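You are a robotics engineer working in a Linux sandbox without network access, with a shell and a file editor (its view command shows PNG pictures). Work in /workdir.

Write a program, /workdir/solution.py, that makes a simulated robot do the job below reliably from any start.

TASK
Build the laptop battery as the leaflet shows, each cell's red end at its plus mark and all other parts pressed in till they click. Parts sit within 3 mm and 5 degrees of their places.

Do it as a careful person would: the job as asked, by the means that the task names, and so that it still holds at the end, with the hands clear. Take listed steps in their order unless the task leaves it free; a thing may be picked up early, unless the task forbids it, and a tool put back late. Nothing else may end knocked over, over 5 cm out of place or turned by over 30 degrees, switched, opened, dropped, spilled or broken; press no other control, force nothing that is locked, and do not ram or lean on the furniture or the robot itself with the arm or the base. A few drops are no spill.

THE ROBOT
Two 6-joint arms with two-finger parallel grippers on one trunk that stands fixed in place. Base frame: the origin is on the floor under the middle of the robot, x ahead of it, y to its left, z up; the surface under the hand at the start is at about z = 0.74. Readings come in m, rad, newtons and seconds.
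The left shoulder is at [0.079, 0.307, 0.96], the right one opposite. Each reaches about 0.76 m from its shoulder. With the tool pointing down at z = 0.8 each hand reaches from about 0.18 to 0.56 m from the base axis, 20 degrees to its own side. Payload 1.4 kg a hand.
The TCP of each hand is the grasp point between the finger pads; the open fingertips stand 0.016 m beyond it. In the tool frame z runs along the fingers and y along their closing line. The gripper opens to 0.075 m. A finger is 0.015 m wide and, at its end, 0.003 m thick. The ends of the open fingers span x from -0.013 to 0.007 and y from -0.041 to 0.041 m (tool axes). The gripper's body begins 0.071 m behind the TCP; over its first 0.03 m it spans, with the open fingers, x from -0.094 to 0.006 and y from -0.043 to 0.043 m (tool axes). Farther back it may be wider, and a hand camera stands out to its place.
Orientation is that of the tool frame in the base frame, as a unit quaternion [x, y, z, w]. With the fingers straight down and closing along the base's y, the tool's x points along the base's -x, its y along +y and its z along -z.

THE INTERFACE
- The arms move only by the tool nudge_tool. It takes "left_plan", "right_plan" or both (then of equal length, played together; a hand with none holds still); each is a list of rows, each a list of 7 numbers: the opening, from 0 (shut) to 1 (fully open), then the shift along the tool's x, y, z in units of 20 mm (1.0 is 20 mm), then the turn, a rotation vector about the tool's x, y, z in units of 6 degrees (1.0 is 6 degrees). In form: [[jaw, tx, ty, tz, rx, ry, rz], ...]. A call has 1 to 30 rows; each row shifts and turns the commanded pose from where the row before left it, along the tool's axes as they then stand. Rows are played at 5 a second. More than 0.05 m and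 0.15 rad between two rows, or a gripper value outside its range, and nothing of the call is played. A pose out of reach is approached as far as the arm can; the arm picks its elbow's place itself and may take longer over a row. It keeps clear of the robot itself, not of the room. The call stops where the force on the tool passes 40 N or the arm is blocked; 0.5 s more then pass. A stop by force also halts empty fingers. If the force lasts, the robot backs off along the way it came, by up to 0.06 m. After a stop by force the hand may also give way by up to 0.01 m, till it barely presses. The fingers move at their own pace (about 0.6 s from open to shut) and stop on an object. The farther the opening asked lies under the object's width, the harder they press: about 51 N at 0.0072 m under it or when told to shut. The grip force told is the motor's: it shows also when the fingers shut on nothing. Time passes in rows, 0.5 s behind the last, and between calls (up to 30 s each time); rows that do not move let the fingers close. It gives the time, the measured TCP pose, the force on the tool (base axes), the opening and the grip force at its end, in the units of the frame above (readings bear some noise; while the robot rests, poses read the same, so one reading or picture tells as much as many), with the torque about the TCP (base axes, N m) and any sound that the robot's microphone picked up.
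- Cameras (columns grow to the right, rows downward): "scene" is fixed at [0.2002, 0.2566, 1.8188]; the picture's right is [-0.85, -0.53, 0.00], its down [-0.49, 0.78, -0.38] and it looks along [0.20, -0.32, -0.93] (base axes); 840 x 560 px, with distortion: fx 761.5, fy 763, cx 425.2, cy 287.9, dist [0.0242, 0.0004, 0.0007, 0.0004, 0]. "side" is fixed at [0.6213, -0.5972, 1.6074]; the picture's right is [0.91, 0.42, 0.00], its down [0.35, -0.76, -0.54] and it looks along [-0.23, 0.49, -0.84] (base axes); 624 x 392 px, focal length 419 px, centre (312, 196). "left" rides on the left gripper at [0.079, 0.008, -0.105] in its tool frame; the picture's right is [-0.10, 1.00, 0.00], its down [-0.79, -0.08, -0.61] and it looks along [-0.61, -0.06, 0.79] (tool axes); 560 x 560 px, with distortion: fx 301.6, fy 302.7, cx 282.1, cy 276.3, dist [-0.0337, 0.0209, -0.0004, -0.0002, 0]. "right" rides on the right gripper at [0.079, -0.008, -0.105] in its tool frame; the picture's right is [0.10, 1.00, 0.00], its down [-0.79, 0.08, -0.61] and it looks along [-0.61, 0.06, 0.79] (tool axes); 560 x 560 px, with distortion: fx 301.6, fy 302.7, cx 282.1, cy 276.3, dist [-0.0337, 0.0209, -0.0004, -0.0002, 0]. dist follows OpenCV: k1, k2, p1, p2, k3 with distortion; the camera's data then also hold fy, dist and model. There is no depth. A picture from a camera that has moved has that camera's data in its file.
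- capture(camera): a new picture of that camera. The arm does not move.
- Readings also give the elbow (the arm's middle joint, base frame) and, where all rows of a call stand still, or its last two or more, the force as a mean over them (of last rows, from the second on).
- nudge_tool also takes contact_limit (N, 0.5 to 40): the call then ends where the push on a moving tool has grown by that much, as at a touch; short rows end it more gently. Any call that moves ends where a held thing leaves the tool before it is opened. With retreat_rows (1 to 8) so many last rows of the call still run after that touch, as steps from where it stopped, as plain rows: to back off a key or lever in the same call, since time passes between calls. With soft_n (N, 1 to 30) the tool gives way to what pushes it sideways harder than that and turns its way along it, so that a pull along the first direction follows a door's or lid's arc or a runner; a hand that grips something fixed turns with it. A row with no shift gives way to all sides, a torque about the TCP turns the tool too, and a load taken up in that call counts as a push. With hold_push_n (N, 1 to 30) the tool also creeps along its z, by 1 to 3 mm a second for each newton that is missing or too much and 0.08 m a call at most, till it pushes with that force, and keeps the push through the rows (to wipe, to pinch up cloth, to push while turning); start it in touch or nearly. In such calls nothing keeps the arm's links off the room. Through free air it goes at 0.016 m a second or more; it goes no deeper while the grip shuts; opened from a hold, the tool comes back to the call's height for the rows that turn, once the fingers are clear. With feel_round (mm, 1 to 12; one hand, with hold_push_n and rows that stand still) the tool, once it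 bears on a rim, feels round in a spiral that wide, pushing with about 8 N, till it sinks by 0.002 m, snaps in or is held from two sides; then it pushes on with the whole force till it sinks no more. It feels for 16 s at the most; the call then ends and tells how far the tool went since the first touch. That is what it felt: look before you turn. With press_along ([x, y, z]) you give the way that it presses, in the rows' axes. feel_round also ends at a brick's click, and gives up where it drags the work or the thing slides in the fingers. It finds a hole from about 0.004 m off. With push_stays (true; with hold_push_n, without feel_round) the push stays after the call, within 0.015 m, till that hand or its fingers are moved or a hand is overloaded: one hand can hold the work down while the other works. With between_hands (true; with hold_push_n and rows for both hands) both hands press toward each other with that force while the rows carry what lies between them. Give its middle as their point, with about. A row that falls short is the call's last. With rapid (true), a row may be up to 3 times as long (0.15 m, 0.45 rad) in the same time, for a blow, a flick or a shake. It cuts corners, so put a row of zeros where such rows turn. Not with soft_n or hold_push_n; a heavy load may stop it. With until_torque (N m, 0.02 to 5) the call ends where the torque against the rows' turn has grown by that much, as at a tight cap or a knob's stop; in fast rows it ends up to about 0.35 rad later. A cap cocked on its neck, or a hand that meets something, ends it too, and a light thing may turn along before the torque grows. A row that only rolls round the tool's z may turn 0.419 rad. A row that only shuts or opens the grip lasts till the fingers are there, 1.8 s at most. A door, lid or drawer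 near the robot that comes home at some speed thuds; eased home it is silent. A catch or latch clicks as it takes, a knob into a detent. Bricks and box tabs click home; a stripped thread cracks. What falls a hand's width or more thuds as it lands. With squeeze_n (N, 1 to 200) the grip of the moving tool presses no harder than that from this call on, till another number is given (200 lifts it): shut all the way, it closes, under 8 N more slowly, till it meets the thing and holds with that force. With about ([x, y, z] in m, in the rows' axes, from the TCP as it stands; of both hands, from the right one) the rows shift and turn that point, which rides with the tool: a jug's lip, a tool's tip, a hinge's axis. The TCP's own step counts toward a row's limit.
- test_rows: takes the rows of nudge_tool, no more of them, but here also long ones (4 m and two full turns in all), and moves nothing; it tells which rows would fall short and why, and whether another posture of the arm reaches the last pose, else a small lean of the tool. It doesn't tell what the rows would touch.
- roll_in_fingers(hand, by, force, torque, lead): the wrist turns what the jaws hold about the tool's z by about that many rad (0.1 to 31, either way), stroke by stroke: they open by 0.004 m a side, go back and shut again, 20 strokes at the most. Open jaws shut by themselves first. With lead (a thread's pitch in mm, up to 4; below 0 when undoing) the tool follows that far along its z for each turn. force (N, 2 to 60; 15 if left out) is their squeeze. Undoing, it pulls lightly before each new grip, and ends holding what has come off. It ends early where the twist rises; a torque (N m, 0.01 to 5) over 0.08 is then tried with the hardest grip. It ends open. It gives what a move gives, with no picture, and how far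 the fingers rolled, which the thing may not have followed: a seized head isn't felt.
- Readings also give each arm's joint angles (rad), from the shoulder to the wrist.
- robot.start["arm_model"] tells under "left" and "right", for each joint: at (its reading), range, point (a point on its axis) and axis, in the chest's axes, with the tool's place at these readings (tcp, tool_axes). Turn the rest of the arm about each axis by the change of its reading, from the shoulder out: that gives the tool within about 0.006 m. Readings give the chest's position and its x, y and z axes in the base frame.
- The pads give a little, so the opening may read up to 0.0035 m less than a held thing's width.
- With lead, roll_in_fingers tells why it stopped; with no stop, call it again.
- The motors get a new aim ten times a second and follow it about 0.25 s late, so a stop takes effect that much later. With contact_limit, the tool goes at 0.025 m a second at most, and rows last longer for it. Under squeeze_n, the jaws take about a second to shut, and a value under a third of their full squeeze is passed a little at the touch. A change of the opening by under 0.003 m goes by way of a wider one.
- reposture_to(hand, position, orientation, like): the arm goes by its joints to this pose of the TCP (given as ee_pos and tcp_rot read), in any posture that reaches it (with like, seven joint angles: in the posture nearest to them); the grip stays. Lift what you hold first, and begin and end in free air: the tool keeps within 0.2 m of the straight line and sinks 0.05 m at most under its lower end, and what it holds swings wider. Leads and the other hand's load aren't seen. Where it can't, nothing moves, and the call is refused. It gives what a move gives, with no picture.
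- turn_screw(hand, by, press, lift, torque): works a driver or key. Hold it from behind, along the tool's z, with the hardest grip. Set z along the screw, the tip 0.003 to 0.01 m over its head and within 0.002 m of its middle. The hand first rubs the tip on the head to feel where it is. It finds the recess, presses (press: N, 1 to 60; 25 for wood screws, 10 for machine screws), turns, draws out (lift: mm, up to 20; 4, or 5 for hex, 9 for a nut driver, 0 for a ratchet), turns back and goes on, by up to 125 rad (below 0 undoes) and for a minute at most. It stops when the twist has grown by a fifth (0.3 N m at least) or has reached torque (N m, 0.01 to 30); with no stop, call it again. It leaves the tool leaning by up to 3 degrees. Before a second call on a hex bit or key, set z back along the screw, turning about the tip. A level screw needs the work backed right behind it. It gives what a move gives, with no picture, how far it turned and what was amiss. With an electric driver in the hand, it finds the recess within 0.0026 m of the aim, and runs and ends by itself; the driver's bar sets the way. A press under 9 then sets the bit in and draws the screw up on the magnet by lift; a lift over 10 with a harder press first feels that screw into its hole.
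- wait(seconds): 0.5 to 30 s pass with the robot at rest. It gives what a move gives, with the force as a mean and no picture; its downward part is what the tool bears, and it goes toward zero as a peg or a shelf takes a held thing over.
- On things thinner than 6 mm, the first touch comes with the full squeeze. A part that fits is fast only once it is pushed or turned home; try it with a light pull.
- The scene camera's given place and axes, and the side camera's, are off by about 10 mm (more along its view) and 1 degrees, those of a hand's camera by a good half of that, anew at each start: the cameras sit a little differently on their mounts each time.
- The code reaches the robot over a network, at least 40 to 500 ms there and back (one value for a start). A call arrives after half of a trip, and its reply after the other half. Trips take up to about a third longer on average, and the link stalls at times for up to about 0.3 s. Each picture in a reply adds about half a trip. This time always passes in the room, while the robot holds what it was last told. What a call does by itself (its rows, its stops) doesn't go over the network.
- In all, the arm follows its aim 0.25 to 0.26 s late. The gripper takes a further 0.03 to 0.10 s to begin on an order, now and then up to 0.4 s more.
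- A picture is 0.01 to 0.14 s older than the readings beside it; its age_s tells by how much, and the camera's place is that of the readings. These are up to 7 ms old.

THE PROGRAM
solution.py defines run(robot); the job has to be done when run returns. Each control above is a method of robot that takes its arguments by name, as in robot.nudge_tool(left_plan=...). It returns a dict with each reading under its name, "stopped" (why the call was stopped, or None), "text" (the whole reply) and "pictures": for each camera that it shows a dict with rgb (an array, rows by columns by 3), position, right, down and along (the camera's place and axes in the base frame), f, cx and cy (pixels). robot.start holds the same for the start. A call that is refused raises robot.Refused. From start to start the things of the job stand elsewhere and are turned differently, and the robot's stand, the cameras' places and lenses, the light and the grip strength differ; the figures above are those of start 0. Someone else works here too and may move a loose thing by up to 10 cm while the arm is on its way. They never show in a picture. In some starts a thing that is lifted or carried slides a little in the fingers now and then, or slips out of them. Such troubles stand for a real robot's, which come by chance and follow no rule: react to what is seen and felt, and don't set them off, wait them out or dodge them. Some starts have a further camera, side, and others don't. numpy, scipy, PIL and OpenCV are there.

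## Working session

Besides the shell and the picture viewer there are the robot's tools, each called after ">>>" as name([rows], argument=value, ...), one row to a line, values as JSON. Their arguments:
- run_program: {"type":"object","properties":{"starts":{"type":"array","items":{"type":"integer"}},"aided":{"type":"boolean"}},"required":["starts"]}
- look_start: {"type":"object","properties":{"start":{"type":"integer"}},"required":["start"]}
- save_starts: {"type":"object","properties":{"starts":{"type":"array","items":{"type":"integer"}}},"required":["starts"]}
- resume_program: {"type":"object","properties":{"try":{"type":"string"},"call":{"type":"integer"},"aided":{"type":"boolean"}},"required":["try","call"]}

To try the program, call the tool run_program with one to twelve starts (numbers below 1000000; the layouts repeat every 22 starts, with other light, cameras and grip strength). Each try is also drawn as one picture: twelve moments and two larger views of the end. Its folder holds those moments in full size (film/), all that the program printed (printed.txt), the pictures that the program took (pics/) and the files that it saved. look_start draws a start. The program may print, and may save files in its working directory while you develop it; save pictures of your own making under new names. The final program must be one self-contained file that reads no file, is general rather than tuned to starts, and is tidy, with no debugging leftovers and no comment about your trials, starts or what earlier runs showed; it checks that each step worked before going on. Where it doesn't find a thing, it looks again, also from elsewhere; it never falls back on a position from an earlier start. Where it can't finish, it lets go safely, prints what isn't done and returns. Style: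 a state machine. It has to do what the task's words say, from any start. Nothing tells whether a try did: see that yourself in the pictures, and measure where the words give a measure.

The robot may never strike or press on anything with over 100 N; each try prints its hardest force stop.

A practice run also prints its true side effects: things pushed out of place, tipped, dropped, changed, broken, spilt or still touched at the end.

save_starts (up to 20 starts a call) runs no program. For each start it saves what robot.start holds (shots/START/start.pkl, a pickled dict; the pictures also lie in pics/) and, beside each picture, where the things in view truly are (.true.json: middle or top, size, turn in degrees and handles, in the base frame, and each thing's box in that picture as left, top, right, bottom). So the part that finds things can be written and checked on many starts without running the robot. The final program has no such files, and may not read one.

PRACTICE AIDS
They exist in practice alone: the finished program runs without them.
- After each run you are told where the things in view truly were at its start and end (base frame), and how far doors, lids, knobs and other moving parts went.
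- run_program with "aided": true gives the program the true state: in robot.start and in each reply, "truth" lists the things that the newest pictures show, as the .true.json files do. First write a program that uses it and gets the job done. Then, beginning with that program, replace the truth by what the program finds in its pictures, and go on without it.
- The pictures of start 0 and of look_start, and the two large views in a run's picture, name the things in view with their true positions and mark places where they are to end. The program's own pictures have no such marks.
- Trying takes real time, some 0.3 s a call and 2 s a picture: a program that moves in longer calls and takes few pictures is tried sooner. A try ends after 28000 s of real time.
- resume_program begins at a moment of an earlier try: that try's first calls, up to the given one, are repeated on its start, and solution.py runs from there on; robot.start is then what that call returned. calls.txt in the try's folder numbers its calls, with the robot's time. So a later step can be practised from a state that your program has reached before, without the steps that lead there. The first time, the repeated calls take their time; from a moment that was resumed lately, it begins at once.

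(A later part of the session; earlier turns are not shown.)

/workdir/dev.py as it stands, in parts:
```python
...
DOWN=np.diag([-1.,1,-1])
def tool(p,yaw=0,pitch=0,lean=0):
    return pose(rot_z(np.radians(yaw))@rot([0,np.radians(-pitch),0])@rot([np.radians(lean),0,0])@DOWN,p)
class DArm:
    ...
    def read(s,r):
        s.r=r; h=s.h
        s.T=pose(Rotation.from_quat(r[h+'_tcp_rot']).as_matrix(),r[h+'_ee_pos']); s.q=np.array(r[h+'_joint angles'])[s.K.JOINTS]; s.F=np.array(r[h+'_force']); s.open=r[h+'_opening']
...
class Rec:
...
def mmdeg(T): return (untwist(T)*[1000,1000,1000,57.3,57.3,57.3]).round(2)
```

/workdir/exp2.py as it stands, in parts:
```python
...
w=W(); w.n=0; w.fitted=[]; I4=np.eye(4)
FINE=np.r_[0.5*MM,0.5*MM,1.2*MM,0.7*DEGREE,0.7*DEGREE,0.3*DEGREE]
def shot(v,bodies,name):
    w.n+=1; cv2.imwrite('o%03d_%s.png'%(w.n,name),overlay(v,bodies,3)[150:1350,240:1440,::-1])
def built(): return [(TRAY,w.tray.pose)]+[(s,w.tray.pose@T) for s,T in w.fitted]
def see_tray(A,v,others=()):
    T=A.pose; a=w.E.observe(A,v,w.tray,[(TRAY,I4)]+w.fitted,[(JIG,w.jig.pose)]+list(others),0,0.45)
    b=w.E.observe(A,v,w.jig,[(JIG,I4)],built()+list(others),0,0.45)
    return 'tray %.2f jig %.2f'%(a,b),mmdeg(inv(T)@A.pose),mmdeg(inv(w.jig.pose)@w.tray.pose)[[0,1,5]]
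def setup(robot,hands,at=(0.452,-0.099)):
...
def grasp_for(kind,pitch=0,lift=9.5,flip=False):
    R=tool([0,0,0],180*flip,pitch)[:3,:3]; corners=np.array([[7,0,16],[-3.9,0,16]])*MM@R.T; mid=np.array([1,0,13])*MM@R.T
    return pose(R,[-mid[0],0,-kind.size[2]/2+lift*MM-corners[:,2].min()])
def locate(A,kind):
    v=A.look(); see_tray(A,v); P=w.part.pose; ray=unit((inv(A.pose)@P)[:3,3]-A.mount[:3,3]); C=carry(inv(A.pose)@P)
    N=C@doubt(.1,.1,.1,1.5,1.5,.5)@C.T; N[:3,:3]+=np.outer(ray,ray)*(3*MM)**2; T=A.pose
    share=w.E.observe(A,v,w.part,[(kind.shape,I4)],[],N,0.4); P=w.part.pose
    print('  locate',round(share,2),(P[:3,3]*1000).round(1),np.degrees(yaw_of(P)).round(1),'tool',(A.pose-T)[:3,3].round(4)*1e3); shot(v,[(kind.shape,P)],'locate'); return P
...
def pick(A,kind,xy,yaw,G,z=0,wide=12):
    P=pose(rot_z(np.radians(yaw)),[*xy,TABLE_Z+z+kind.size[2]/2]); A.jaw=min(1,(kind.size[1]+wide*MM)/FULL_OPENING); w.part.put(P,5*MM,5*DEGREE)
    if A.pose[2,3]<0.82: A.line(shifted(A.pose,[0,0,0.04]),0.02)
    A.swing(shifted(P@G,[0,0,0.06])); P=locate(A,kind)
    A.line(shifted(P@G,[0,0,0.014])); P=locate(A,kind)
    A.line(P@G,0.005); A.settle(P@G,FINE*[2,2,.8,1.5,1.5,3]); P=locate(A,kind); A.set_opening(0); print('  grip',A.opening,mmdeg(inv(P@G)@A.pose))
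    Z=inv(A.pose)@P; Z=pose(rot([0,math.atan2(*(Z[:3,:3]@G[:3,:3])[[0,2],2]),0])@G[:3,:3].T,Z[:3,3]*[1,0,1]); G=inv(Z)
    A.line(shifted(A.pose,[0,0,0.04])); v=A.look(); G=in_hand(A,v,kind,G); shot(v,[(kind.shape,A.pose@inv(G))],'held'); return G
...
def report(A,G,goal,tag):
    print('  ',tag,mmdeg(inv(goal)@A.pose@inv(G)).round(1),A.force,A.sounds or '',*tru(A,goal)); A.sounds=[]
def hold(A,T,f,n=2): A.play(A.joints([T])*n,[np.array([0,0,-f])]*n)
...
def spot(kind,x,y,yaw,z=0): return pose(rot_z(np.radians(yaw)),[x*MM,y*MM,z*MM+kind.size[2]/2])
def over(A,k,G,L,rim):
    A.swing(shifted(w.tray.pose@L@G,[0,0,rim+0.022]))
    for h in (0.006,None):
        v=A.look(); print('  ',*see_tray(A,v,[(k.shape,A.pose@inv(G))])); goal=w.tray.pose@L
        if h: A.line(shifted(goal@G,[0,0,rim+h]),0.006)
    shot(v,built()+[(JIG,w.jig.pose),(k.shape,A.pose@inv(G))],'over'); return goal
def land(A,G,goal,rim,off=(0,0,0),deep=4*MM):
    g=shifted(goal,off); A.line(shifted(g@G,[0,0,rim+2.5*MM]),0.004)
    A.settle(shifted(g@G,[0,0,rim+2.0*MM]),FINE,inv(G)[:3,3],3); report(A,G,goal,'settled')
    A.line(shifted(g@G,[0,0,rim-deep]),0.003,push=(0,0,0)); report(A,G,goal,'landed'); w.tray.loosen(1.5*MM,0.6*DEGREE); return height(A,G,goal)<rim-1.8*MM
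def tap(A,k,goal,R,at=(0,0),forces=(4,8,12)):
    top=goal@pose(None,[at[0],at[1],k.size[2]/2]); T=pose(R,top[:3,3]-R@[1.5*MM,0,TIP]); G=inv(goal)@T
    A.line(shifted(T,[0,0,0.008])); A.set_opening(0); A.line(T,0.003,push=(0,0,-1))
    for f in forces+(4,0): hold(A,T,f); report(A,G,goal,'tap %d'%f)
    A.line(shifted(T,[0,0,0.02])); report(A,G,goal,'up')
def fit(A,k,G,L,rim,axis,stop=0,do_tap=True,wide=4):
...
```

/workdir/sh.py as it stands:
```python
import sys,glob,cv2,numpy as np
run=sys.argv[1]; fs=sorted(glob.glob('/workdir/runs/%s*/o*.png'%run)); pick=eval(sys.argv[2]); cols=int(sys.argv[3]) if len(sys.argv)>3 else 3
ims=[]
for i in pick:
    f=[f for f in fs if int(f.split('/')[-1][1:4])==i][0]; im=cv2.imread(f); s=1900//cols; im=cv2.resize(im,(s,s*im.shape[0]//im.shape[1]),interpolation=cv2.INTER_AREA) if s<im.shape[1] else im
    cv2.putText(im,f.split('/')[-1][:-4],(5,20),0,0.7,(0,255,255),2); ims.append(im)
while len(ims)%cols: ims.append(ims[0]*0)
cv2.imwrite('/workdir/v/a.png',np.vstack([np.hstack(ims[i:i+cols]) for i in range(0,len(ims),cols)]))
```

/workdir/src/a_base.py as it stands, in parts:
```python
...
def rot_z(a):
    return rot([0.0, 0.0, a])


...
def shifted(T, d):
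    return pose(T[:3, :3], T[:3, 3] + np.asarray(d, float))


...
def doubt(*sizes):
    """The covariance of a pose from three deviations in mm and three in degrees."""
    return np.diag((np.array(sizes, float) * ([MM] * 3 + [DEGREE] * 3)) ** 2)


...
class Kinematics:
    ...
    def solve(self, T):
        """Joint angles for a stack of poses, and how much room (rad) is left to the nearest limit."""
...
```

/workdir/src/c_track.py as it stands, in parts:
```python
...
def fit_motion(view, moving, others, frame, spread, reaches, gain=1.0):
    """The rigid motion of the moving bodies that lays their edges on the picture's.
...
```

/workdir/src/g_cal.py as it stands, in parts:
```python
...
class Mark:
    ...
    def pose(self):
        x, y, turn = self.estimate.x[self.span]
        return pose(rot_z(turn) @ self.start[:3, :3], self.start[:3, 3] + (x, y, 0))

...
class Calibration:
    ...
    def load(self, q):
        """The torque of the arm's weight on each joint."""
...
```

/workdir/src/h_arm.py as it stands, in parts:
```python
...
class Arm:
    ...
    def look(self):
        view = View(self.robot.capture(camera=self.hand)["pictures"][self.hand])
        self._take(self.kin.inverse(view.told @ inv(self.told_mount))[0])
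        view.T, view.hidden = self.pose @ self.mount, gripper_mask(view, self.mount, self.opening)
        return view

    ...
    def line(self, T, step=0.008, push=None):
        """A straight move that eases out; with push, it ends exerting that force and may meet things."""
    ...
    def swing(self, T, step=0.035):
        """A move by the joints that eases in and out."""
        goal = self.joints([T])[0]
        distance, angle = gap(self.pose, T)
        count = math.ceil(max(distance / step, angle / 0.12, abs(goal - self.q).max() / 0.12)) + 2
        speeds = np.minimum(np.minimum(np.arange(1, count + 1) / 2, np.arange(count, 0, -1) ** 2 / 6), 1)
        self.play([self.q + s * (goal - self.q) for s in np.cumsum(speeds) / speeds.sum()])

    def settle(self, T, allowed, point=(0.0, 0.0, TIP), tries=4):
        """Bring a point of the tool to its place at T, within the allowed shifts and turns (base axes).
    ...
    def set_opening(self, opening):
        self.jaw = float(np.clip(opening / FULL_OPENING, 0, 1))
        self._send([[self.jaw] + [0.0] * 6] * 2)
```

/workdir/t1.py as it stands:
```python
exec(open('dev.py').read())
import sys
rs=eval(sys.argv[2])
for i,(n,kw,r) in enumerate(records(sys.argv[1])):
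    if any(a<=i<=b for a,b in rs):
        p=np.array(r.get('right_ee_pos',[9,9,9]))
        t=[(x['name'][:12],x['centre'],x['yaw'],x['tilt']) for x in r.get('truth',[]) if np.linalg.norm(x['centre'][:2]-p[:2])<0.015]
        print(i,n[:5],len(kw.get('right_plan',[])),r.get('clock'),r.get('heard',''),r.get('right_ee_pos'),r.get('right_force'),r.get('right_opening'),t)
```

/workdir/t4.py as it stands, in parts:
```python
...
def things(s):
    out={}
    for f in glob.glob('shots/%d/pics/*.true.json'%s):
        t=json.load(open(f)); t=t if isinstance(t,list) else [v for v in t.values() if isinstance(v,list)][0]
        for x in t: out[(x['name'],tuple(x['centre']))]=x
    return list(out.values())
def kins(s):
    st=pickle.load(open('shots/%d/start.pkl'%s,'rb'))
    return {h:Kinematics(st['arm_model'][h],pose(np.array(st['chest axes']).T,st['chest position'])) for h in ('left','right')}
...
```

```bash
cd /workdir && export OMP_NUM_THREADS=1 && cat > t5.py <<'EOF'
exec(open('t4.py').read().split("if __name__")[0])
import itertools
trays=pickle.load(open('trays.pkl','rb'))
for s in range(22):
    K=kins(s); line=[]
    for t in things(s):
        sz=t['size']; yaw=t['yaw']+(90 if sz[1]>sz[0] else 0); L=max(sz[:2]); best=None
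        lid=L>0.1
        if not lid and min(np.hypot(t['centre'][0]-.06,abs(t['centre'][1])-.3),9)<0.6: continue
        opts=[(0,m,l) for m in range(-30,31,5) for l in (-5,0,5)]+([(90,m,l) for m in (-6,0,6) for l in (-5,0,5)] if L<0.07 else [])
        C=np.array([(ax,m,l,f,p,o) for (ax,m,l) in opts for f in (0,180) for p in range(-54,55,3) for o in ([0,-.05,.05,-.1,.1] if lid else [0])])
        R=(Rotation.from_euler('z',yaw+C[:,0]+C[:,1]+C[:,3],degrees=True)*Rotation.from_euler('y',-C[:,4],degrees=True)*Rotation.from_euler('x',C[:,2],degrees=True)).as_matrix()@DOWN
        T=np.tile(np.eye(4),(len(C),1,1)); T[:,:3,:3]=R; T[:,:3,3]=np.array(t['centre'])*[1,1,0]+[0,0,0.747]+C[:,5:6]*rot_z(np.radians(yaw))[:,0]-R@[0.002,0,0.016]
        U=T.copy(); U[:,2,3]+=0.03
        for h in K:
            ok=np.minimum(K[h].solve(T)[1],K[h].solve(U)[1])>0.15
            c=np.where(ok,abs(C[:,4])*0.3+np.maximum(abs(C[:,4])-42,0)*3+abs(C[:,1])*(1.5 if lid else 0.3)+abs(C[:,2])+abs(C[:,5])*100+C[:,0]*0.05,1e9); i=c.argmin()
            if best is None or c[i]<best[0]: best=(c[i],h[0],C[i])
        line.append('%s(%.2f,%.2f) %s '%(t['name'].split()[-1],*t['centre'][:2],best[1])+('ax%d mis%d lean%d f%d p%d o%.2f'%tuple(best[2]) if best[0]<1e8 else 'NONE'))
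    print(s,' | '.join(line))
EOF
python3 t5.py; python3 -c "
import pickle;t=pickle.load(open('/workdir/trays.pkl','rb'));print(type(t),len(t)); print([ (k,v[0][:2,3].round(3).tolist()) if isinstance(v,tuple) else (k,v[:2,3].round(3).tolist()) for k,v in (t.items() if isinstance(t,dict) else enumerate(t))][:22])"
```

```text
0 cell(0.68,0.19) l ax90 mis0 lean0 f180 p36 o0.00 | lid(0.59,-0.05) r ax0 mis0 lean5 f0 p-24 o0.00
1 lid(0.52,-0.02) r ax0 mis0 lean0 f0 p-6 o0.00
2 lid(0.57,0.02) l ax0 mis0 lean0 f180 p-12 o-0.05
3 lid(0.53,0.07) l ax0 mis0 lean0 f0 p12 o0.00
4 cell(0.67,0.16) l ax90 mis0 lean0 f180 p36 o0.00 | lid(0.60,-0.01) r ax0 mis0 lean5 f0 p-36 o0.00
5 cell(0.69,0.22) l ax0 mis0 lean0 f0 p36 o0.00 | plate(0.69,-0.19) r ax90 mis0 lean0 f0 p39 o0.00 | gauge(0.71,-0.29) r ax0 mis0 lean0 f0 p42 o0.00 | lid(0.63,-0.01) l ax0 mis5 lean-5 f180 p-33 o-0.10
6 lid(0.57,0.11) l ax0 mis0 lean0 f0 p18 o0.00
7 plate(0.77,-0.34) r ax90 mis-6 lean0 f180 p54 o0.00 | lid(0.63,-0.07) r ax0 mis-5 lean5 f0 p-33 o0.05
8 lid(0.53,0.04) l ax0 mis0 lean0 f0 p18 o0.00
9 lid(0.54,-0.01) r ax0 mis0 lean0 f180 p27 o0.00
10 lid(0.47,0.07) l ax0 mis0 lean0 f0 p0 o0.00
11 plate(0.72,-0.18) r ax0 mis-25 lean0 f180 p45 o0.00 | lid(0.65,-0.01) r ax0 mis0 lean0 f0 p-42 o0.10
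12 lid(0.55,0.09) l ax0 mis0 lean0 f0 p15 o0.00
13 plate(0.75,-0.21) r ax90 mis0 lean0 f180 p51 o0.00 | lid(0.65,0.10) l ax0 mis0 lean-5 f180 p-36 o-0.05
14 plate(0.58,-0.00) l ax0 mis0 lean0 f0 p30 o0.00 | lid(0.50,0.06) l ax0 mis0 lean0 f0 p0 o0.00
15 lid(0.51,0.05) l ax0 mis0 lean0 f0 p9 o0.00
16 cell(0.65,0.16) l ax90 mis0 lean0 f0 p30 o0.00 | cell(0.68,0.14) l ax90 mis0 lean0 f0 p36 o0.00 | plate(0.68,0.08) l ax0 mis-25 lean0 f180 p42 o0.00 | lid(0.63,-0.07) r ax0 mis-5 lean5 f0 p-33 o0.05
17 lid(0.53,0.04) l ax0 mis0 lean0 f0 p18 o0.00
18 lid(0.56,0.05) l ax0 mis0 lean0 f0 p21 o0.00
19 lid(0.58,0.14) l ax0 mis0 lean0 f180 p-9 o0.00
20 plate(0.60,-0.01) r ax0 mis0 lean0 f180 p42 o0.00 | lid(0.53,0.10) l ax0 mis0 lean0 f180 p0 o0.00
21 lid(0.51,0.11) l ax0 mis0 lean0 f0 p0 o0.00
<class 'dict'> 22
[(0, [0.429, -0.103]), (1, [0.359, -0.05]), (2, [0.407, 0.005]), (3, [0.414, 0.047]), (4, [0.462, -0.054]), (5, [0.503, -0.059]), (6, [0.402, 0.059]), (7, [0.511, -0.077]), (8, [0.396, -0.003]), (9, [0.411, -0.04]), (10, [0.342, 0.071]), (11, [0.271, -0.258]), (12, [0.409, 0.037]), (13, [0.512, 0.05]), (14, [0.399, 0.054]), (15, [0.37, 0.051]), (16, [0.523, -0.107]), (17, [0.417, -0.005]), (18, [0.451, 0.04]), (19, [0.449, 0.092]), (20, [0.408, 0.055]), (21, [0.402, 0.047])]
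```

```bash
cd /workdir && cat > solution.py <<'EOF'
exec(open('/workdir/exp2.py').read())
def run(robot):
    robot=Rec(robot); A,=setup(robot,['right']); rim=8.15*MM
    for xy,yaw,y in (((.372,-.2),-48,-106.5),((.317,-.175),16,-35.5)):
        print('PLATE'); k=PLATE; G=pick(A,k,xy,yaw,grasp_for(k)); fit(A,k,G,spot(k,0,y,0),rim,(1,0,0))
    print('CELL'); k=CELL; G=pick(A,k,(.314,-.044),-85,grasp_for(k,lift=6,flip=True)); fit(A,k,G,spot(k,-11,-71,-90),18*MM,(0,1,0),2*MM,False)
EOF
```

```text
(no output)
```

>>> run_program(starts=[0], aided=true)

```text
start 0: the program ran to its end; ended at 135 s after 98 calls; force stops 0; side effects: none; picture: runs/015_start0/film.png
truly, at the start (base frame, m): green cell middle [0.304, 0.064, 0.749], turned 171.0 degrees; green cell middle [0.314, -0.044, 0.749], turned -85.0 degrees; green cell middle [0.434, 0.125, 0.753], turned -90.0 degrees; green cell middle [0.476, 0.125, 0.753], turned -90.0 degrees; green cell middle [0.518, 0.125, 0.753], turned -90.0 degrees; green cell middle [0.683, 0.191, 0.749], turned 89.0 degrees; orange contact plate middle [0.373, -0.202, 0.749], turned 42.0 degrees; orange contact plate middle [0.392, -0.037, 0.749], turned 162.0 degrees; orange contact plate middle [0.542, -0.192, 0.749], turned 68.0 degrees; orange contact plate middle [0.317, -0.175, 0.749], turned 106.0 degrees; green protection board middle [0.506, -0.289, 0.748], turned 63.0 degrees; white connector block middle [0.528, -0.008, 0.749], turned -97.0 degrees; blue charge gauge middle [0.392, -0.277, 0.748], turned -4.0 degrees; yellow heat sensor middle [0.507, 0.188, 0.748], turned -55.0 degrees; black battery lid middle [0.594, -0.05, 0.749], turned -87.0 degrees; red locking tab middle [0.287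, -0.219, 0.748], turned 129.0 degrees
truly, at the end (base frame, m): green cell middle [0.304, 0.064, 0.749], turned 171.0 degrees; green cell middle [0.443, -0.173, 0.758], turned -90.0 degrees; green cell middle [0.434, 0.125, 0.753], turned -90.0 degrees; green cell middle [0.476, 0.125, 0.753], turned -90.0 degrees; green cell middle [0.518, 0.125, 0.753], turned -90.0 degrees; green cell middle [0.683, 0.191, 0.749], turned 89.0 degrees; orange contact plate middle [0.454, -0.208, 0.758], turned 90.0 degrees; orange contact plate middle [0.392, -0.037, 0.749], turned 162.0 degrees; orange contact plate middle [0.542, -0.192, 0.749], turned 68.0 degrees; orange contact plate middle [0.454, -0.136, 0.758], turned 90.0 degrees; green protection board middle [0.506, -0.289, 0.748], turned 63.0 degrees; white connector block middle [0.528, -0.008, 0.749], turned -97.0 degrees; blue charge gauge middle [0.392, -0.277, 0.748], turned -4.0 degrees; yellow heat sensor middle [0.507, 0.188, 0.748], turned -55.0 degrees; black battery lid middle [0.594, -0.05, 0.749], turned -87.0 degrees; red locking tab middle [0.287, -0.219, 0.748], turned 129.0 degrees
 15.6 tool [ 0. -0. -0.]
  locate 1.0 [ 315.9 -173.   749. ] 15.5 tool [ 0. -0.  0.]
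  locate 0.84 [ 315.8 -173.   749. ] 15.6 tool [0. 0. 0.]
  grip 0.0036 [ 1.59  0.75  0.28 -0.02 -0.03  0.11]
  in hand 1.0 [-0.77  0.06 -0.    0.04 -0.    0.26]
   tray 0.72 jig 0.91 [-0.24 -0.79 -0.02  0.07  0.08  0.05] [ 0.33  0.61 -0.26]
   tray 0.71 jig 0.88 [-0.45  0.17 -0.31 -0.03 -0.12 -0.  ] [ 0.3   0.61 -0.26]
   settled [ 1.2  0.5  9.2  0.2 -0.3  0. ] [-1.4 -0.4  0.2]  ([0.456, -0.135, 0.768], 90.0, 1)
   landed [-0.8 -0.5  3.9 -0.   0.1  0.1] [-0.9  0.1 -0.3]  ([0.454, -0.136, 0.763], 90.0, 0)
   down [-0.1  0.1 -0.6  0.1 -0.2 -0.1] [-0.3  0.6  1.5] ['snap'] ([0.454, -0.135, 0.758], 90.0, 0)
   open [-0.1  0.  -0.5  0.1 -0.2 -0.1] [0.6 0.1 1.8]  ([0.454, -0.135, 0.758], 90.0, 0)
   off [-0.3  0.2 18.6  0.2 -0.4 -0.1] [ 1.2 -0.2 -0.9]  ([0.454, -0.135, 0.758], 90.0, 0)
   tray 0.83 jig 0.84 [ 0.21  0.16  0.29 -0.03  0.02 -0.02] [ 0.1   0.33 -0.18]
   tap 4 [ 0.  -0.2 -1.1 -0.1  0.2  0.1] [-2.4 -0.8  4.6]  ([0.454, -0.135, 0.758], 90.0, 0)
   tap 8 [-0.2 -0.3 -1.1 -0.1  0.2  0. ] [1.1 0.4 7. ]  ([0.454, -0.135, 0.758], 90.0, 0)
   tap 12 [-0.7 -0.7 -2.2 -0.1  0.   0. ] [2.3 1.3 9.7]  ([0.454, -0.135, 0.758], 90.0, 0)
   tap 4 [-0.8 -0.2 -0.7  0.   0.1 -0. ] [-1.7  0.  -0.7]  ([0.454, -0.135, 0.758], 90.0, 0)
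   tap 0 [-1.1 -0.4 -0.7 -0.   0.1 -0. ] [-2.3  0.1 -0.3]  ([0.454, -0.135, 0.758], 90.0, 0)
   up [-0.8 -0.2 19.1  0.1 -0.1  0. ] [-0.3 -0.2 -0.9]  ([0.454, -0.135, 0.758], 90.0, 0)
CELL
  locate 0.83 [312.5 -42.6 749. ] -85.2 tool [ 0. -0.  0.]
  locate 0.78 [312.4 -42.7 749. ] -85.2 tool [ 0.  0. -0.]
  locate 0.68 [312.4 -42.7 749. ] -85.3 tool [-0.1 -0.   0. ]
  grip 0.0169 [ 0.47  1.21  1.72 -0.31 -0.14 -0.12]
  in hand 0.63 [-0.48 -0.02  0.   -0.   -0.01 -0.01]
   tray 0.81 jig 0.81 [-1.32  0.43  0.04 -0.1  -0.15 -0.04] [-0.    0.36 -0.18]
   tray 0.85 jig 0.76 [-0.41 -0.23 -0.21  0.01 -0.01  0.  ] [-0.08  0.35 -0.18]
   settled [ 0.3 -0.7 18.4 -0.3  0.  -0.1] [-0.2  0.  -1. ]  ([0.441, -0.174, 0.777], -90.0, 3)
   landed [-0.5 -1.2 14.7  0.   0.   0.2] [-0.2 -0.7  0. ]  ([0.441, -0.173, 0.774], -90.0, 2)
   down [-0.4 -0.6  4.4  0.1  0.1 -0. ] [0.2 0.3 3.6]  ([0.441, -0.173, 0.763], -90.0, 2)
   open [-0.5 -0.9  4.4  0.1  0.1 -0.2] [0.7 0.8 2.3]  ([0.443, -0.173, 0.758], -90.0, 11)
   off [ 0.1 -1.6 21.5  0.   0.1 -0.3] [ 1.1  0.4 -0.7]  ([0.443, -0.173, 0.758], -90.0, 8)
   tray 0.77 jig 0.67 [ 0.17  0.09  0.13 -0.09  0.06  0.01] [-0.55 -0.46 -0.09]
```

```bash
cd /workdir && ls runs/015_start0/o* | tr '\n' ' ' | sed 's/runs.015_start0.//g' && python3 sh.py 015 "[13,14,15,16,17,18]" 3
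```

```text
o001_locate.png o002_locate.png o003_locate.png o004_held.png o005_over.png o006_left.png o007_locate.png o008_locate.png o009_locate.png o010_held.png o011_over.png o012_left.png o013_locate.png o014_locate.png o015_locate.png o016_held.png o017_over.png o018_left.png 
```

View /workdir/v/a.png

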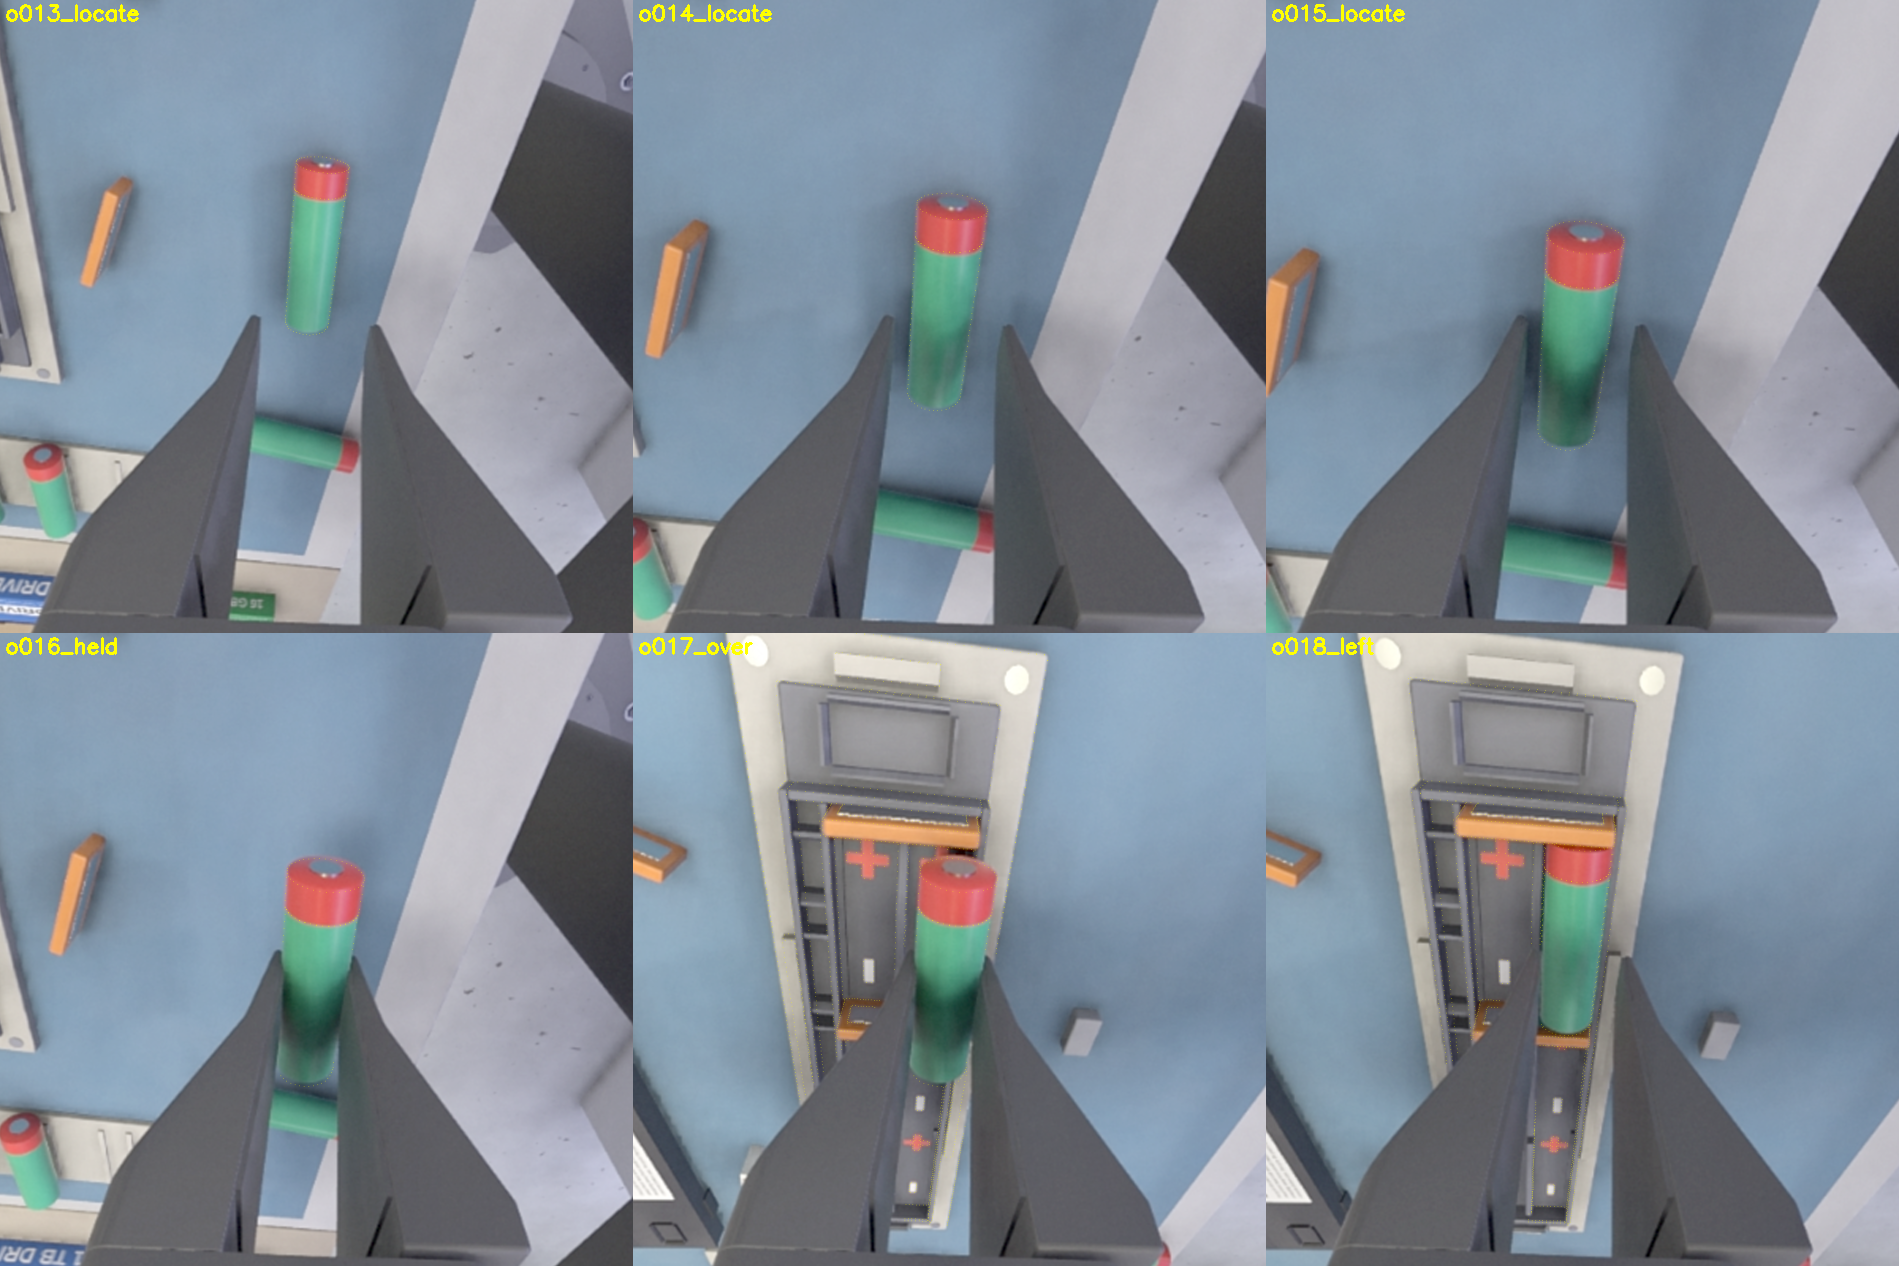

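```bash
cd /workdir && cat >> exp2.py <<'EOF'
def grasp2(kind,turn=0,pitch=0,lean=0,along=0,lift=9.5):
    R=tool([0,0,0],turn,pitch,lean)[:3,:3]; half=kind.size[1]/2
    corners=np.array([[x*MM,y,TIP] for x in (7,-3.9) for y in (-half,half)])@R.T; mid=np.array([1,0,13])*MM@R.T
    return pose(R,[along-mid[0],-mid[1],-kind.size[2]/2+lift*MM-corners[:,2].min()])
def allt(A,name): return [(x['centre'],x['yaw'],x['tilt']) for x in A.robot.last.get('truth',[]) if name in x['name']]
EOF
cat > solution.py <<'EOF'
exec(open('/workdir/exp2.py').read())
def run(robot):
    robot=Rec(robot); A,=setup(robot,['right']); rim=8.15*MM
    print('LID'); k=LID; G=grasp2(k,0,-24,5,0,3); P=pose(rot_z(np.radians(-87)),[.594,-.05,TABLE_Z+k.size[2]/2])
    print(A.kin.solve(P@G)[1]); A.jaw=1; w.part.put(P,5*MM,3*DEGREE)
    A.line(shifted(A.pose,[0,0,0.04]),0.02)
    A.swing(shifted(P@G,[-0.02,0,0.06])); P=locate(A,k)
    A.line(shifted(P@G,[0,0,0.02])); P=locate(A,k)
    A.line(P@G,0.005); A.settle(P@G,FINE*[2,2,.8,1.5,1.5,3]); P=locate(A,k); A.set_opening(0); print('  grip',A.opening,mmdeg(inv(P@G)@A.pose),A.force)
    G=inv(P)@A.pose
    A.line(shifted(A.pose,[-0.01,0,0.04])); print(allt(A,'lid'))
    for i in range(2):
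        v=A.look(); P=A.pose@inv(G); M,share,info=fit_motion(v,[(k.shape,P)],[],P,doubt(1.5,.5,1,5,2,1),[12,6,3,2]); G=inv(M@P)@A.pose; print(share,mmdeg(inv(P)@M@P),np.sqrt(np.diag(np.linalg.inv(info+np.eye(6))))*[1e3,1e3,1e3,57,57,57])
    shot(v,[(k.shape,A.pose@inv(G))],'held')
    L=pose(rot_z(-math.pi/2),np.array([5,0,8.15+4.4])*MM); print(A.kin.solve(w.tray.pose@L@G)[1])
    rim=3*MM; goal=over(A,k,G,L,rim+8*MM); print(allt(A,'lid'))
    land(A,G,goal,rim); v=A.look(); shot(v,built()+[(k.shape,A.pose@inv(G))],'landed')
    for f in (1,2,3): hold(A,goal@G,f); report(A,G,goal,'hold')
    A.set_opening(0.066); report(A,G,goal,'open'); A.line(shifted(A.pose,[0,0,0.03])); report(A,G,goal,'off')
    v=A.look(); w.fitted.append((k.shape,L)); print('  ',*see_tray(A,v)); shot(v,built(),'left')
    tap(A,k,w.tray.pose@L,tool([0,0,0],90)[:3,:3],forces=(4,8,12,18,24)); v=A.look(); shot(v,built(),'tapped')
EOF
```

```text
(no output)
```

>>> run_program(starts=[0], aided=true)

```text
start 0: the program crashed; ended at 90 s after 48 calls; force stops 1, the hardest at 40 N; side effects: none; picture: runs/016_start0/film.png
truly, at the start (base frame, m): green cell middle [0.304, 0.064, 0.749], turned 171.0 degrees; green cell middle [0.314, -0.044, 0.749], turned -85.0 degrees; green cell middle [0.434, 0.125, 0.753], turned -90.0 degrees; green cell middle [0.476, 0.125, 0.753], turned -90.0 degrees; green cell middle [0.518, 0.125, 0.753], turned -90.0 degrees; green cell middle [0.683, 0.191, 0.749], turned 89.0 degrees; orange contact plate middle [0.373, -0.202, 0.749], turned 42.0 degrees; orange contact plate middle [0.392, -0.037, 0.749], turned 162.0 degrees; orange contact plate middle [0.542, -0.192, 0.749], turned 68.0 degrees; orange contact plate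 middle [0.317, -0.175, 0.749], turned 106.0 degrees; green protection board middle [0.506, -0.289, 0.748], turned 63.0 degrees; white connector block middle [0.528, -0.008, 0.749], turned -97.0 degrees; blue charge gauge middle [0.392, -0.277, 0.748], turned -4.0 degrees; yellow heat sensor middle [0.507, 0.188, 0.748], turned -55.0 degrees; black battery lid middle [0.594, -0.05, 0.749], turned -87.0 degrees; red locking tab middle [0.287, -0.219, 0.748], turned 129.0 degrees
truly, at the end (base frame, m): green cell middle [0.304, 0.064, 0.749], turned 171.0 degrees; green cell middle [0.314, -0.044, 0.749], turned -85.0 degrees; green cell middle [0.434, 0.125, 0.753], turned -90.0 degrees; green cell middle [0.476, 0.125, 0.753], turned -90.0 degrees; green cell middle [0.518, 0.125, 0.753], turned -90.0 degrees; green cell middle [0.683, 0.191, 0.749], turned 89.0 degrees; orange contact plate middle [0.373, -0.202, 0.749], turned 42.0 degrees; orange contact plate middle [0.392, -0.037, 0.749], turned 162.0 degrees; orange contact plate middle [0.542, -0.192, 0.749], turned 68.0 degrees; orange contact plate middle [0.317, -0.175, 0.749], turned 106.0 degrees; green protection board middle [0.506, -0.289, 0.748], turned 63.0 degrees; white connector block middle [0.528, -0.008, 0.749], turned -97.0 degrees; blue charge gauge middle [0.392, -0.277, 0.748], turned -4.0 degrees; yellow heat sensor middle [0.507, 0.188, 0.748], turned -55.0 degrees; black battery lid middle [0.46, -0.101, 0.765], turned -90.0 degrees; red locking tab middle [0.287, -0.219, 0.748], turned 129.0 degrees
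jig 0.86 [-0.43  1.02 -0.62  0.14  0.29 -0.05] [0.11 0.02 0.  ]
tray 0.81 jig 0.74 [ 0.61  0.42  0.04 -0.05  0.05 -0.03] [0.08 0.05 0.  ]
LID
0.19663336404143192
  locate 0.81 [590.7 -49.4 747.2] -86.7 tool [ 0.  0. -0.]
  locate 0.8 [590.6 -49.3 747.2] -86.7 tool [ 0. -0.  0.]
  locate 0.77 [590.3 -49.4 747.2] -86.7 tool [ 0.3 -0.1  0.3]
  grip 0.0556 [-0.59  1.19 -0.74  0.09  0.02  0.05] [-3.8 -1.3  1.9]
[([0.582, -0.052, 0.783], -87.0, 1)]
0.8333333333333334 [-0.4   0.98  0.37  1.68  0.22 -0.84] [0.0671 0.035  0.1117 0.3391 0.1216 0.0301]
0.8388888888888889 [-0.   -0.   -0.   -0.1  -0.01 -0.01] [0.0763 0.0403 0.1945 0.3341 0.123  0.0291]
0.22870137528359225
   tray 0.00 jig 0.85 [ 0.08  0.22 -0.08 -0.03  0.01 -0.  ] [ 0.05 -0.02 -0.03]
   tray 0.00 jig 0.84 [-0.   -0.29  0.14  0.03 -0.02 -0.07] [ 0.04 -0.02 -0.03]
[([0.46, -0.102, 0.78], -90.0, 1)]
   settled [ 0.5  0.5  6.   0.3 -0.2 -0. ] [-1.6  0.7 -0.2]  ([0.459, -0.102, 0.768], -90.0, 1)
   landed [-0.4  2.3  2.4  0.4  0.1 -0. ] [-2.6  0.2  2.3]  ([0.461, -0.101, 0.765], -90.0, 1)
   hold [-0.5  2.1  2.1  0.4  0.1  0. ] [-0.3  0.1  3.4]  ([0.461, -0.101, 0.765], -90.0, 1)
   hold [-0.5  2.1  1.9  0.4  0.1 -0. ] [1.  0.1 3.8]  ([0.461, -0.101, 0.765], -90.0, 1)
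   hold [-0.3  2.   1.6  0.4  0.  -0. ] [-0.6 -0.2  5.8]  ([0.461, -0.101, 0.765], -90.0, 1)
   open [ 1.6 -0.2 -2.8 -0.2 -0.6 -0.1] [ 0.6 -0.2  1.3]  ([0.461, -0.101, 0.765], -90.0, 0)
   off [ 1.7 -1.  24.7 -0.4 -0.7 -0.1] [-0.2  0.6 -1.2]  ([0.46, -0.101, 0.765], -90.0, 0)
   tray 0.96 jig 0.97 [-1.46 -0.58  1.38  0.21 -0.24  0.08] [-0.05 -0.06  0.  ]
   tap 4 [ -9.2 -42.5 -25.6  28.8 -39.3 171.9] [-2.3  0.   1.2] ['snap'] ([0.46, -0.101, 0.765], -90.0, 0)
Traceback (most recent call last):
  File "solution.py", line 21, in run
    tap(A,k,w.tray.pose@L,tool([0,0,0],90)[:3,:3],forces=(4,8,12,18,24)); v=A.look(); shot(v,built(),'tapped')
    ~~~^^^^^^^^^^^^^^^^^^^^^^^^^^^^^^^^^^^^^^^^^^^^^^^^^^^^^^^^^^^^^^^^^
  File "<string>", line 76, in tap
  File "<string>", line 48, in hold
  File "<string>", line 136, in play
  File "<string>", line 113, in _send
<run_path>.Jolt: stopped in row 2 (right hand): the force on the tool passed its limit at 40 N (the readings are from after the stop); the commanded pose is now the measured one
```

```bash
cd /workdir && python3 sh.py 016 "[1,3,4,5,6,7]" 3; python3 t1.py 016 "[(34,50)]"
```

```text
34 nudge 3 54.8  [0.4618, -0.1061, 0.7796] [-0.3, 0.1, 3.4] 0.0556 [('black batter', [0.461, -0.101, 0.765], -90.0, 1)]
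35 nudge 3 56.0  [0.4616, -0.1056, 0.7794] [1.0, 0.1, 3.8] 0.0556 [('black batter', [0.461, -0.101, 0.765], -90.0, 1)]
36 nudge 3 57.2  [0.4615, -0.1058, 0.7791] [-0.6, -0.2, 5.8] 0.0556 [('black batter', [0.461, -0.101, 0.765], -90.0, 1)]
37 nudge 2 58.3  [0.4589, -0.1076, 0.7744] [0.6, -0.2, 1.3] 0.0655 [('black batter', [0.461, -0.101, 0.765], -90.0, 0)]
38 nudge 6 60.1  [0.4589, -0.1087, 0.8022] [-0.2, 0.6, -1.2] 0.0655 [('black batter', [0.46, -0.101, 0.765], -90.0, 0)]
39 captu 0 None  None None None []
40 nudge 30 64.1  [0.4238, -0.0798, 0.7997] [1.9, -0.4, -0.5] 0.0655 []
41 nudge 28 67.5  [0.3989, -0.0971, 0.7764] [1.8, 0.3, -1.1] 0.0655 []
42 nudge 2 69.1  [0.4001, -0.0978, 0.7775] [1.7, -0.7, -0.9] 0.0 []
43 nudge 30 75.8  [0.463, -0.1141, 0.7888] [-1.0, -0.3, 3.0] 0.0 [('black batter', [0.46, -0.101, 0.765], -90.0, 0)]
44 nudge 30 82.3 snap [0.4332, -0.0879, 0.7881] [2.0, 2.1, 1.4] 0.0 []
45 nudge 19 86.7  [0.4109, -0.0951, 0.7765] [0.2, -0.9, 1.0] 0.0 []
46 nudge 4 88.1  [0.409, -0.0973, 0.7628] [-2.3, 0.0, 1.2] 0.0 []
47 nudge 4 89.0  [0.4103, -0.094, 0.7618] [-0.3, -0.5, -0.3] 0.0 []
48 repos 0 89.8  [0.4102, -0.0939, 0.7617] [0.1, 0.6, 0.7] 0.0 []
```

View /workdir/v/a.png

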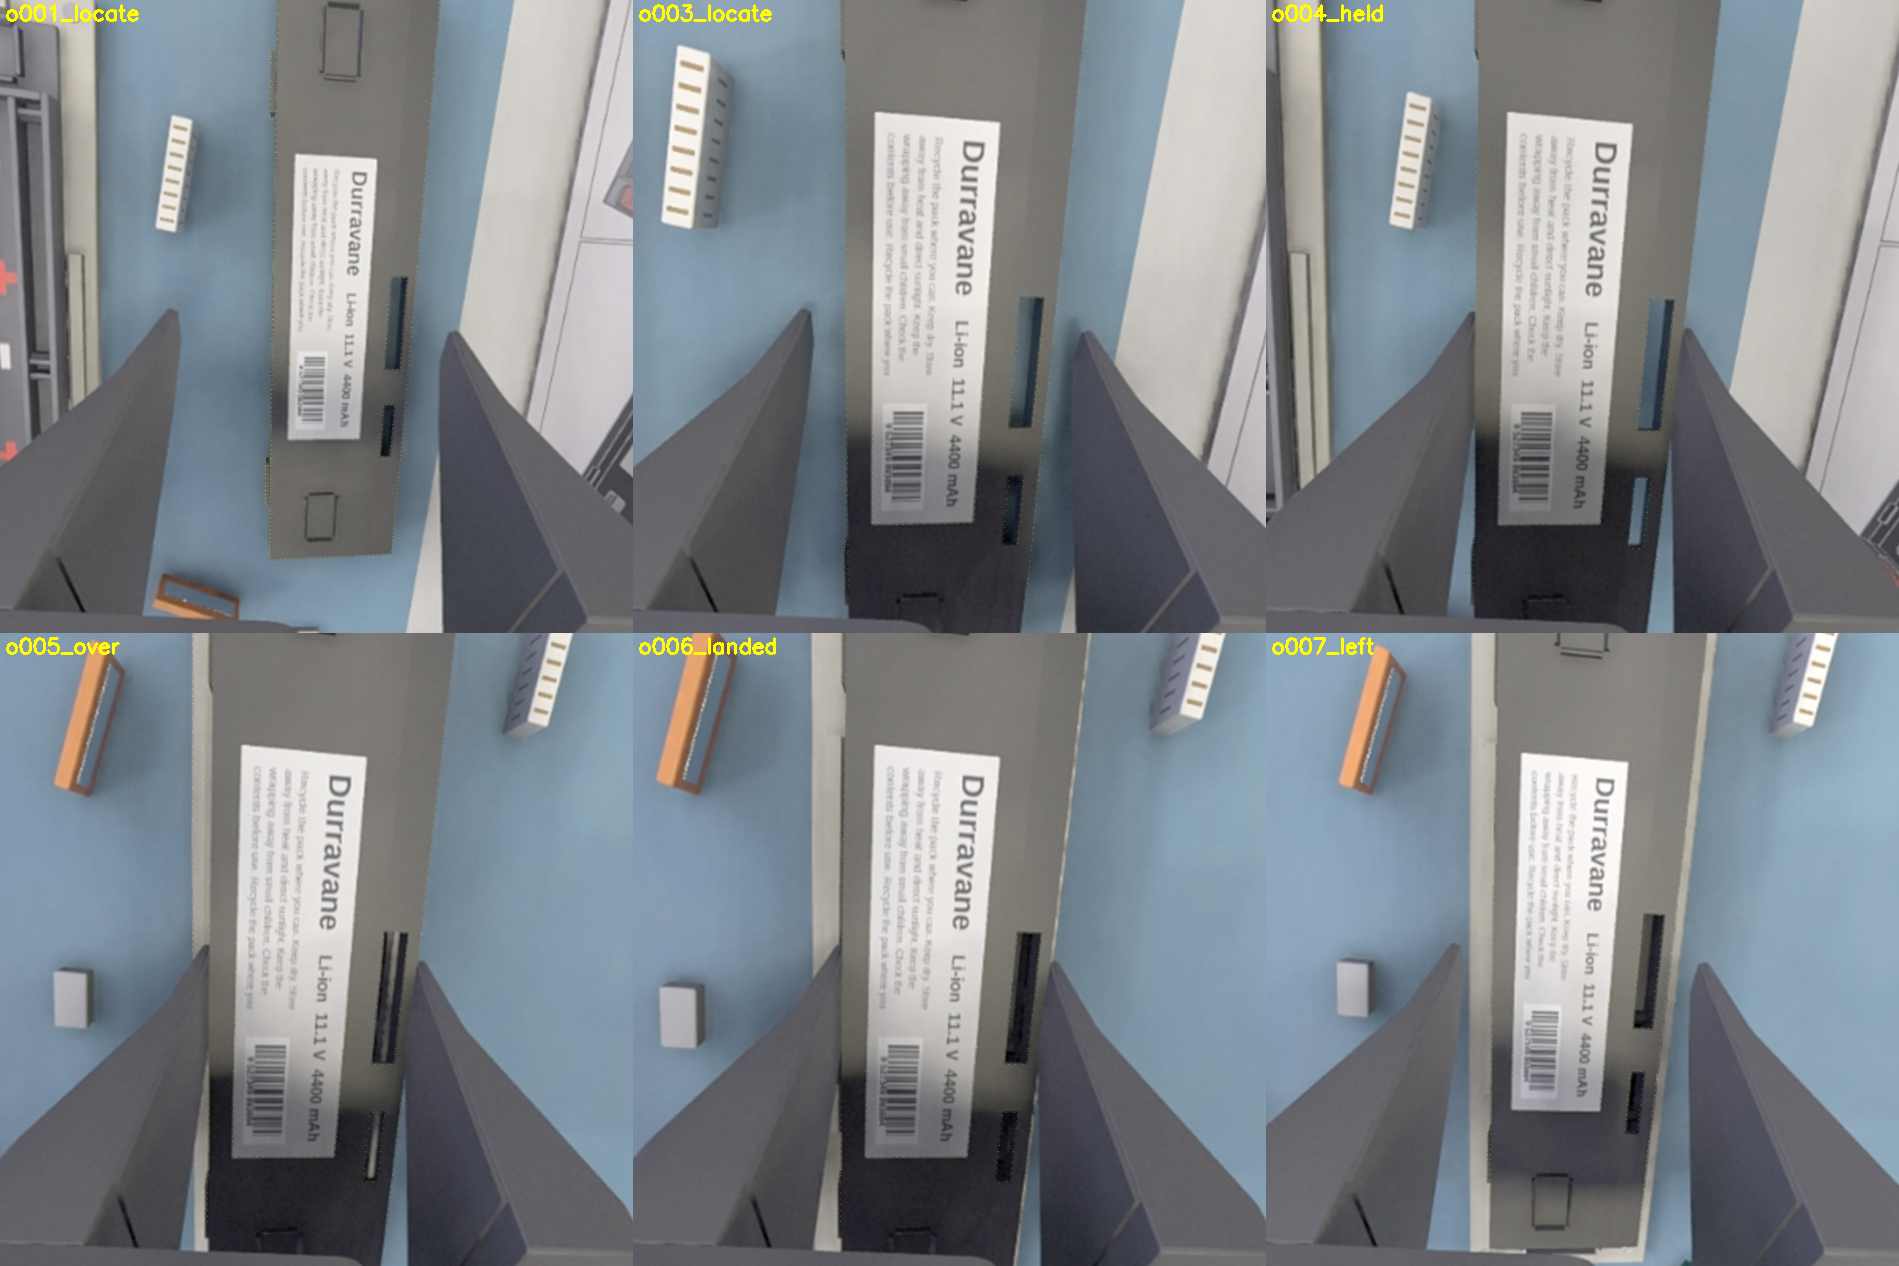

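```bash
cd /workdir && cat > solution.py <<'EOF'
exec(open('/workdir/exp2.py').read())
def run(robot):
    robot=Rec(robot); A,=setup(robot,['right']); rim=8.15*MM
    print('LID'); k=LID; G=grasp2(k,0,-24,5,0,3); P=pose(rot_z(np.radians(-87)),[.594,-.05,TABLE_Z+k.size[2]/2])
    A.jaw=1; w.part.put(P,5*MM,3*DEGREE)
    A.line(shifted(A.pose,[0,0,0.04]),0.02)
    A.swing(shifted(P@G,[-0.02,0,0.06])); P=locate(A,k)
    A.line(shifted(P@G,[0,0,0.02])); P=locate(A,k)
    A.line(P@G,0.005); A.settle(P@G,FINE*[2,2,.8,1.5,1.5,3]); P=locate(A,k); A.set_opening(0); print('  grip',A.opening,mmdeg(inv(P@G)@A.pose),A.force)
    G=inv(P)@A.pose
    A.line(shifted(A.pose,[-0.01,0,0.04])); print(allt(A,'lid'))
    for i in range(2):
        v=A.look(); P=A.pose@inv(G); M,share,info=fit_motion(v,[(k.shape,P)],[],P,doubt(1.5,.5,1,5,2,1),[12,6,3,2]); G=inv(M@P)@A.pose
    L=pose(rot_z(-math.pi/2),np.array([5,0,8.15+4.4+0.8])*MM)
    rim=3*MM; goal=over(A,k,G,L,rim+8*MM); print(allt(A,'lid'))
    land(A,G,goal,rim,off=(0.002,0,0)); v=A.look(); shot(v,built()+[(k.shape,A.pose@inv(G))],'landed')
    for f in (1,2): hold(A,shifted(goal,(0.002,0,0))@G,f); report(A,G,goal,'hold')
    A.set_opening(0.066); report(A,G,goal,'open'); A.line(shifted(A.pose,[0,0,0.03])); report(A,G,goal,'off')
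    v=A.look(); w.fitted.append((k.shape,L)); print('  ',*see_tray(A,v)); shot(v,built(),'left')
    tap(A,k,w.tray.pose@L,tool([0,0,0],-90,-15)[:3,:3],forces=(4,8,12,18,24)); v=A.look(); shot(v,built(),'tapped')
    print('TAB'); k=TAB; G=pick(A,k,(.287,-.219),39,grasp_for(k)); fit(A,k,G,spot(k,5,-125,0),5*MM,(0,1,0),wide=3)
    print('PAD'); k=PAD; G=pick(A,k,(.377,-.12),86,grasp_for(k,lift=3)); fit(A,k,G,spot(k,5-5.75,-91.2,90,20.4),3*MM,(1,0,0))
EOF
```

```text
(no output)
```

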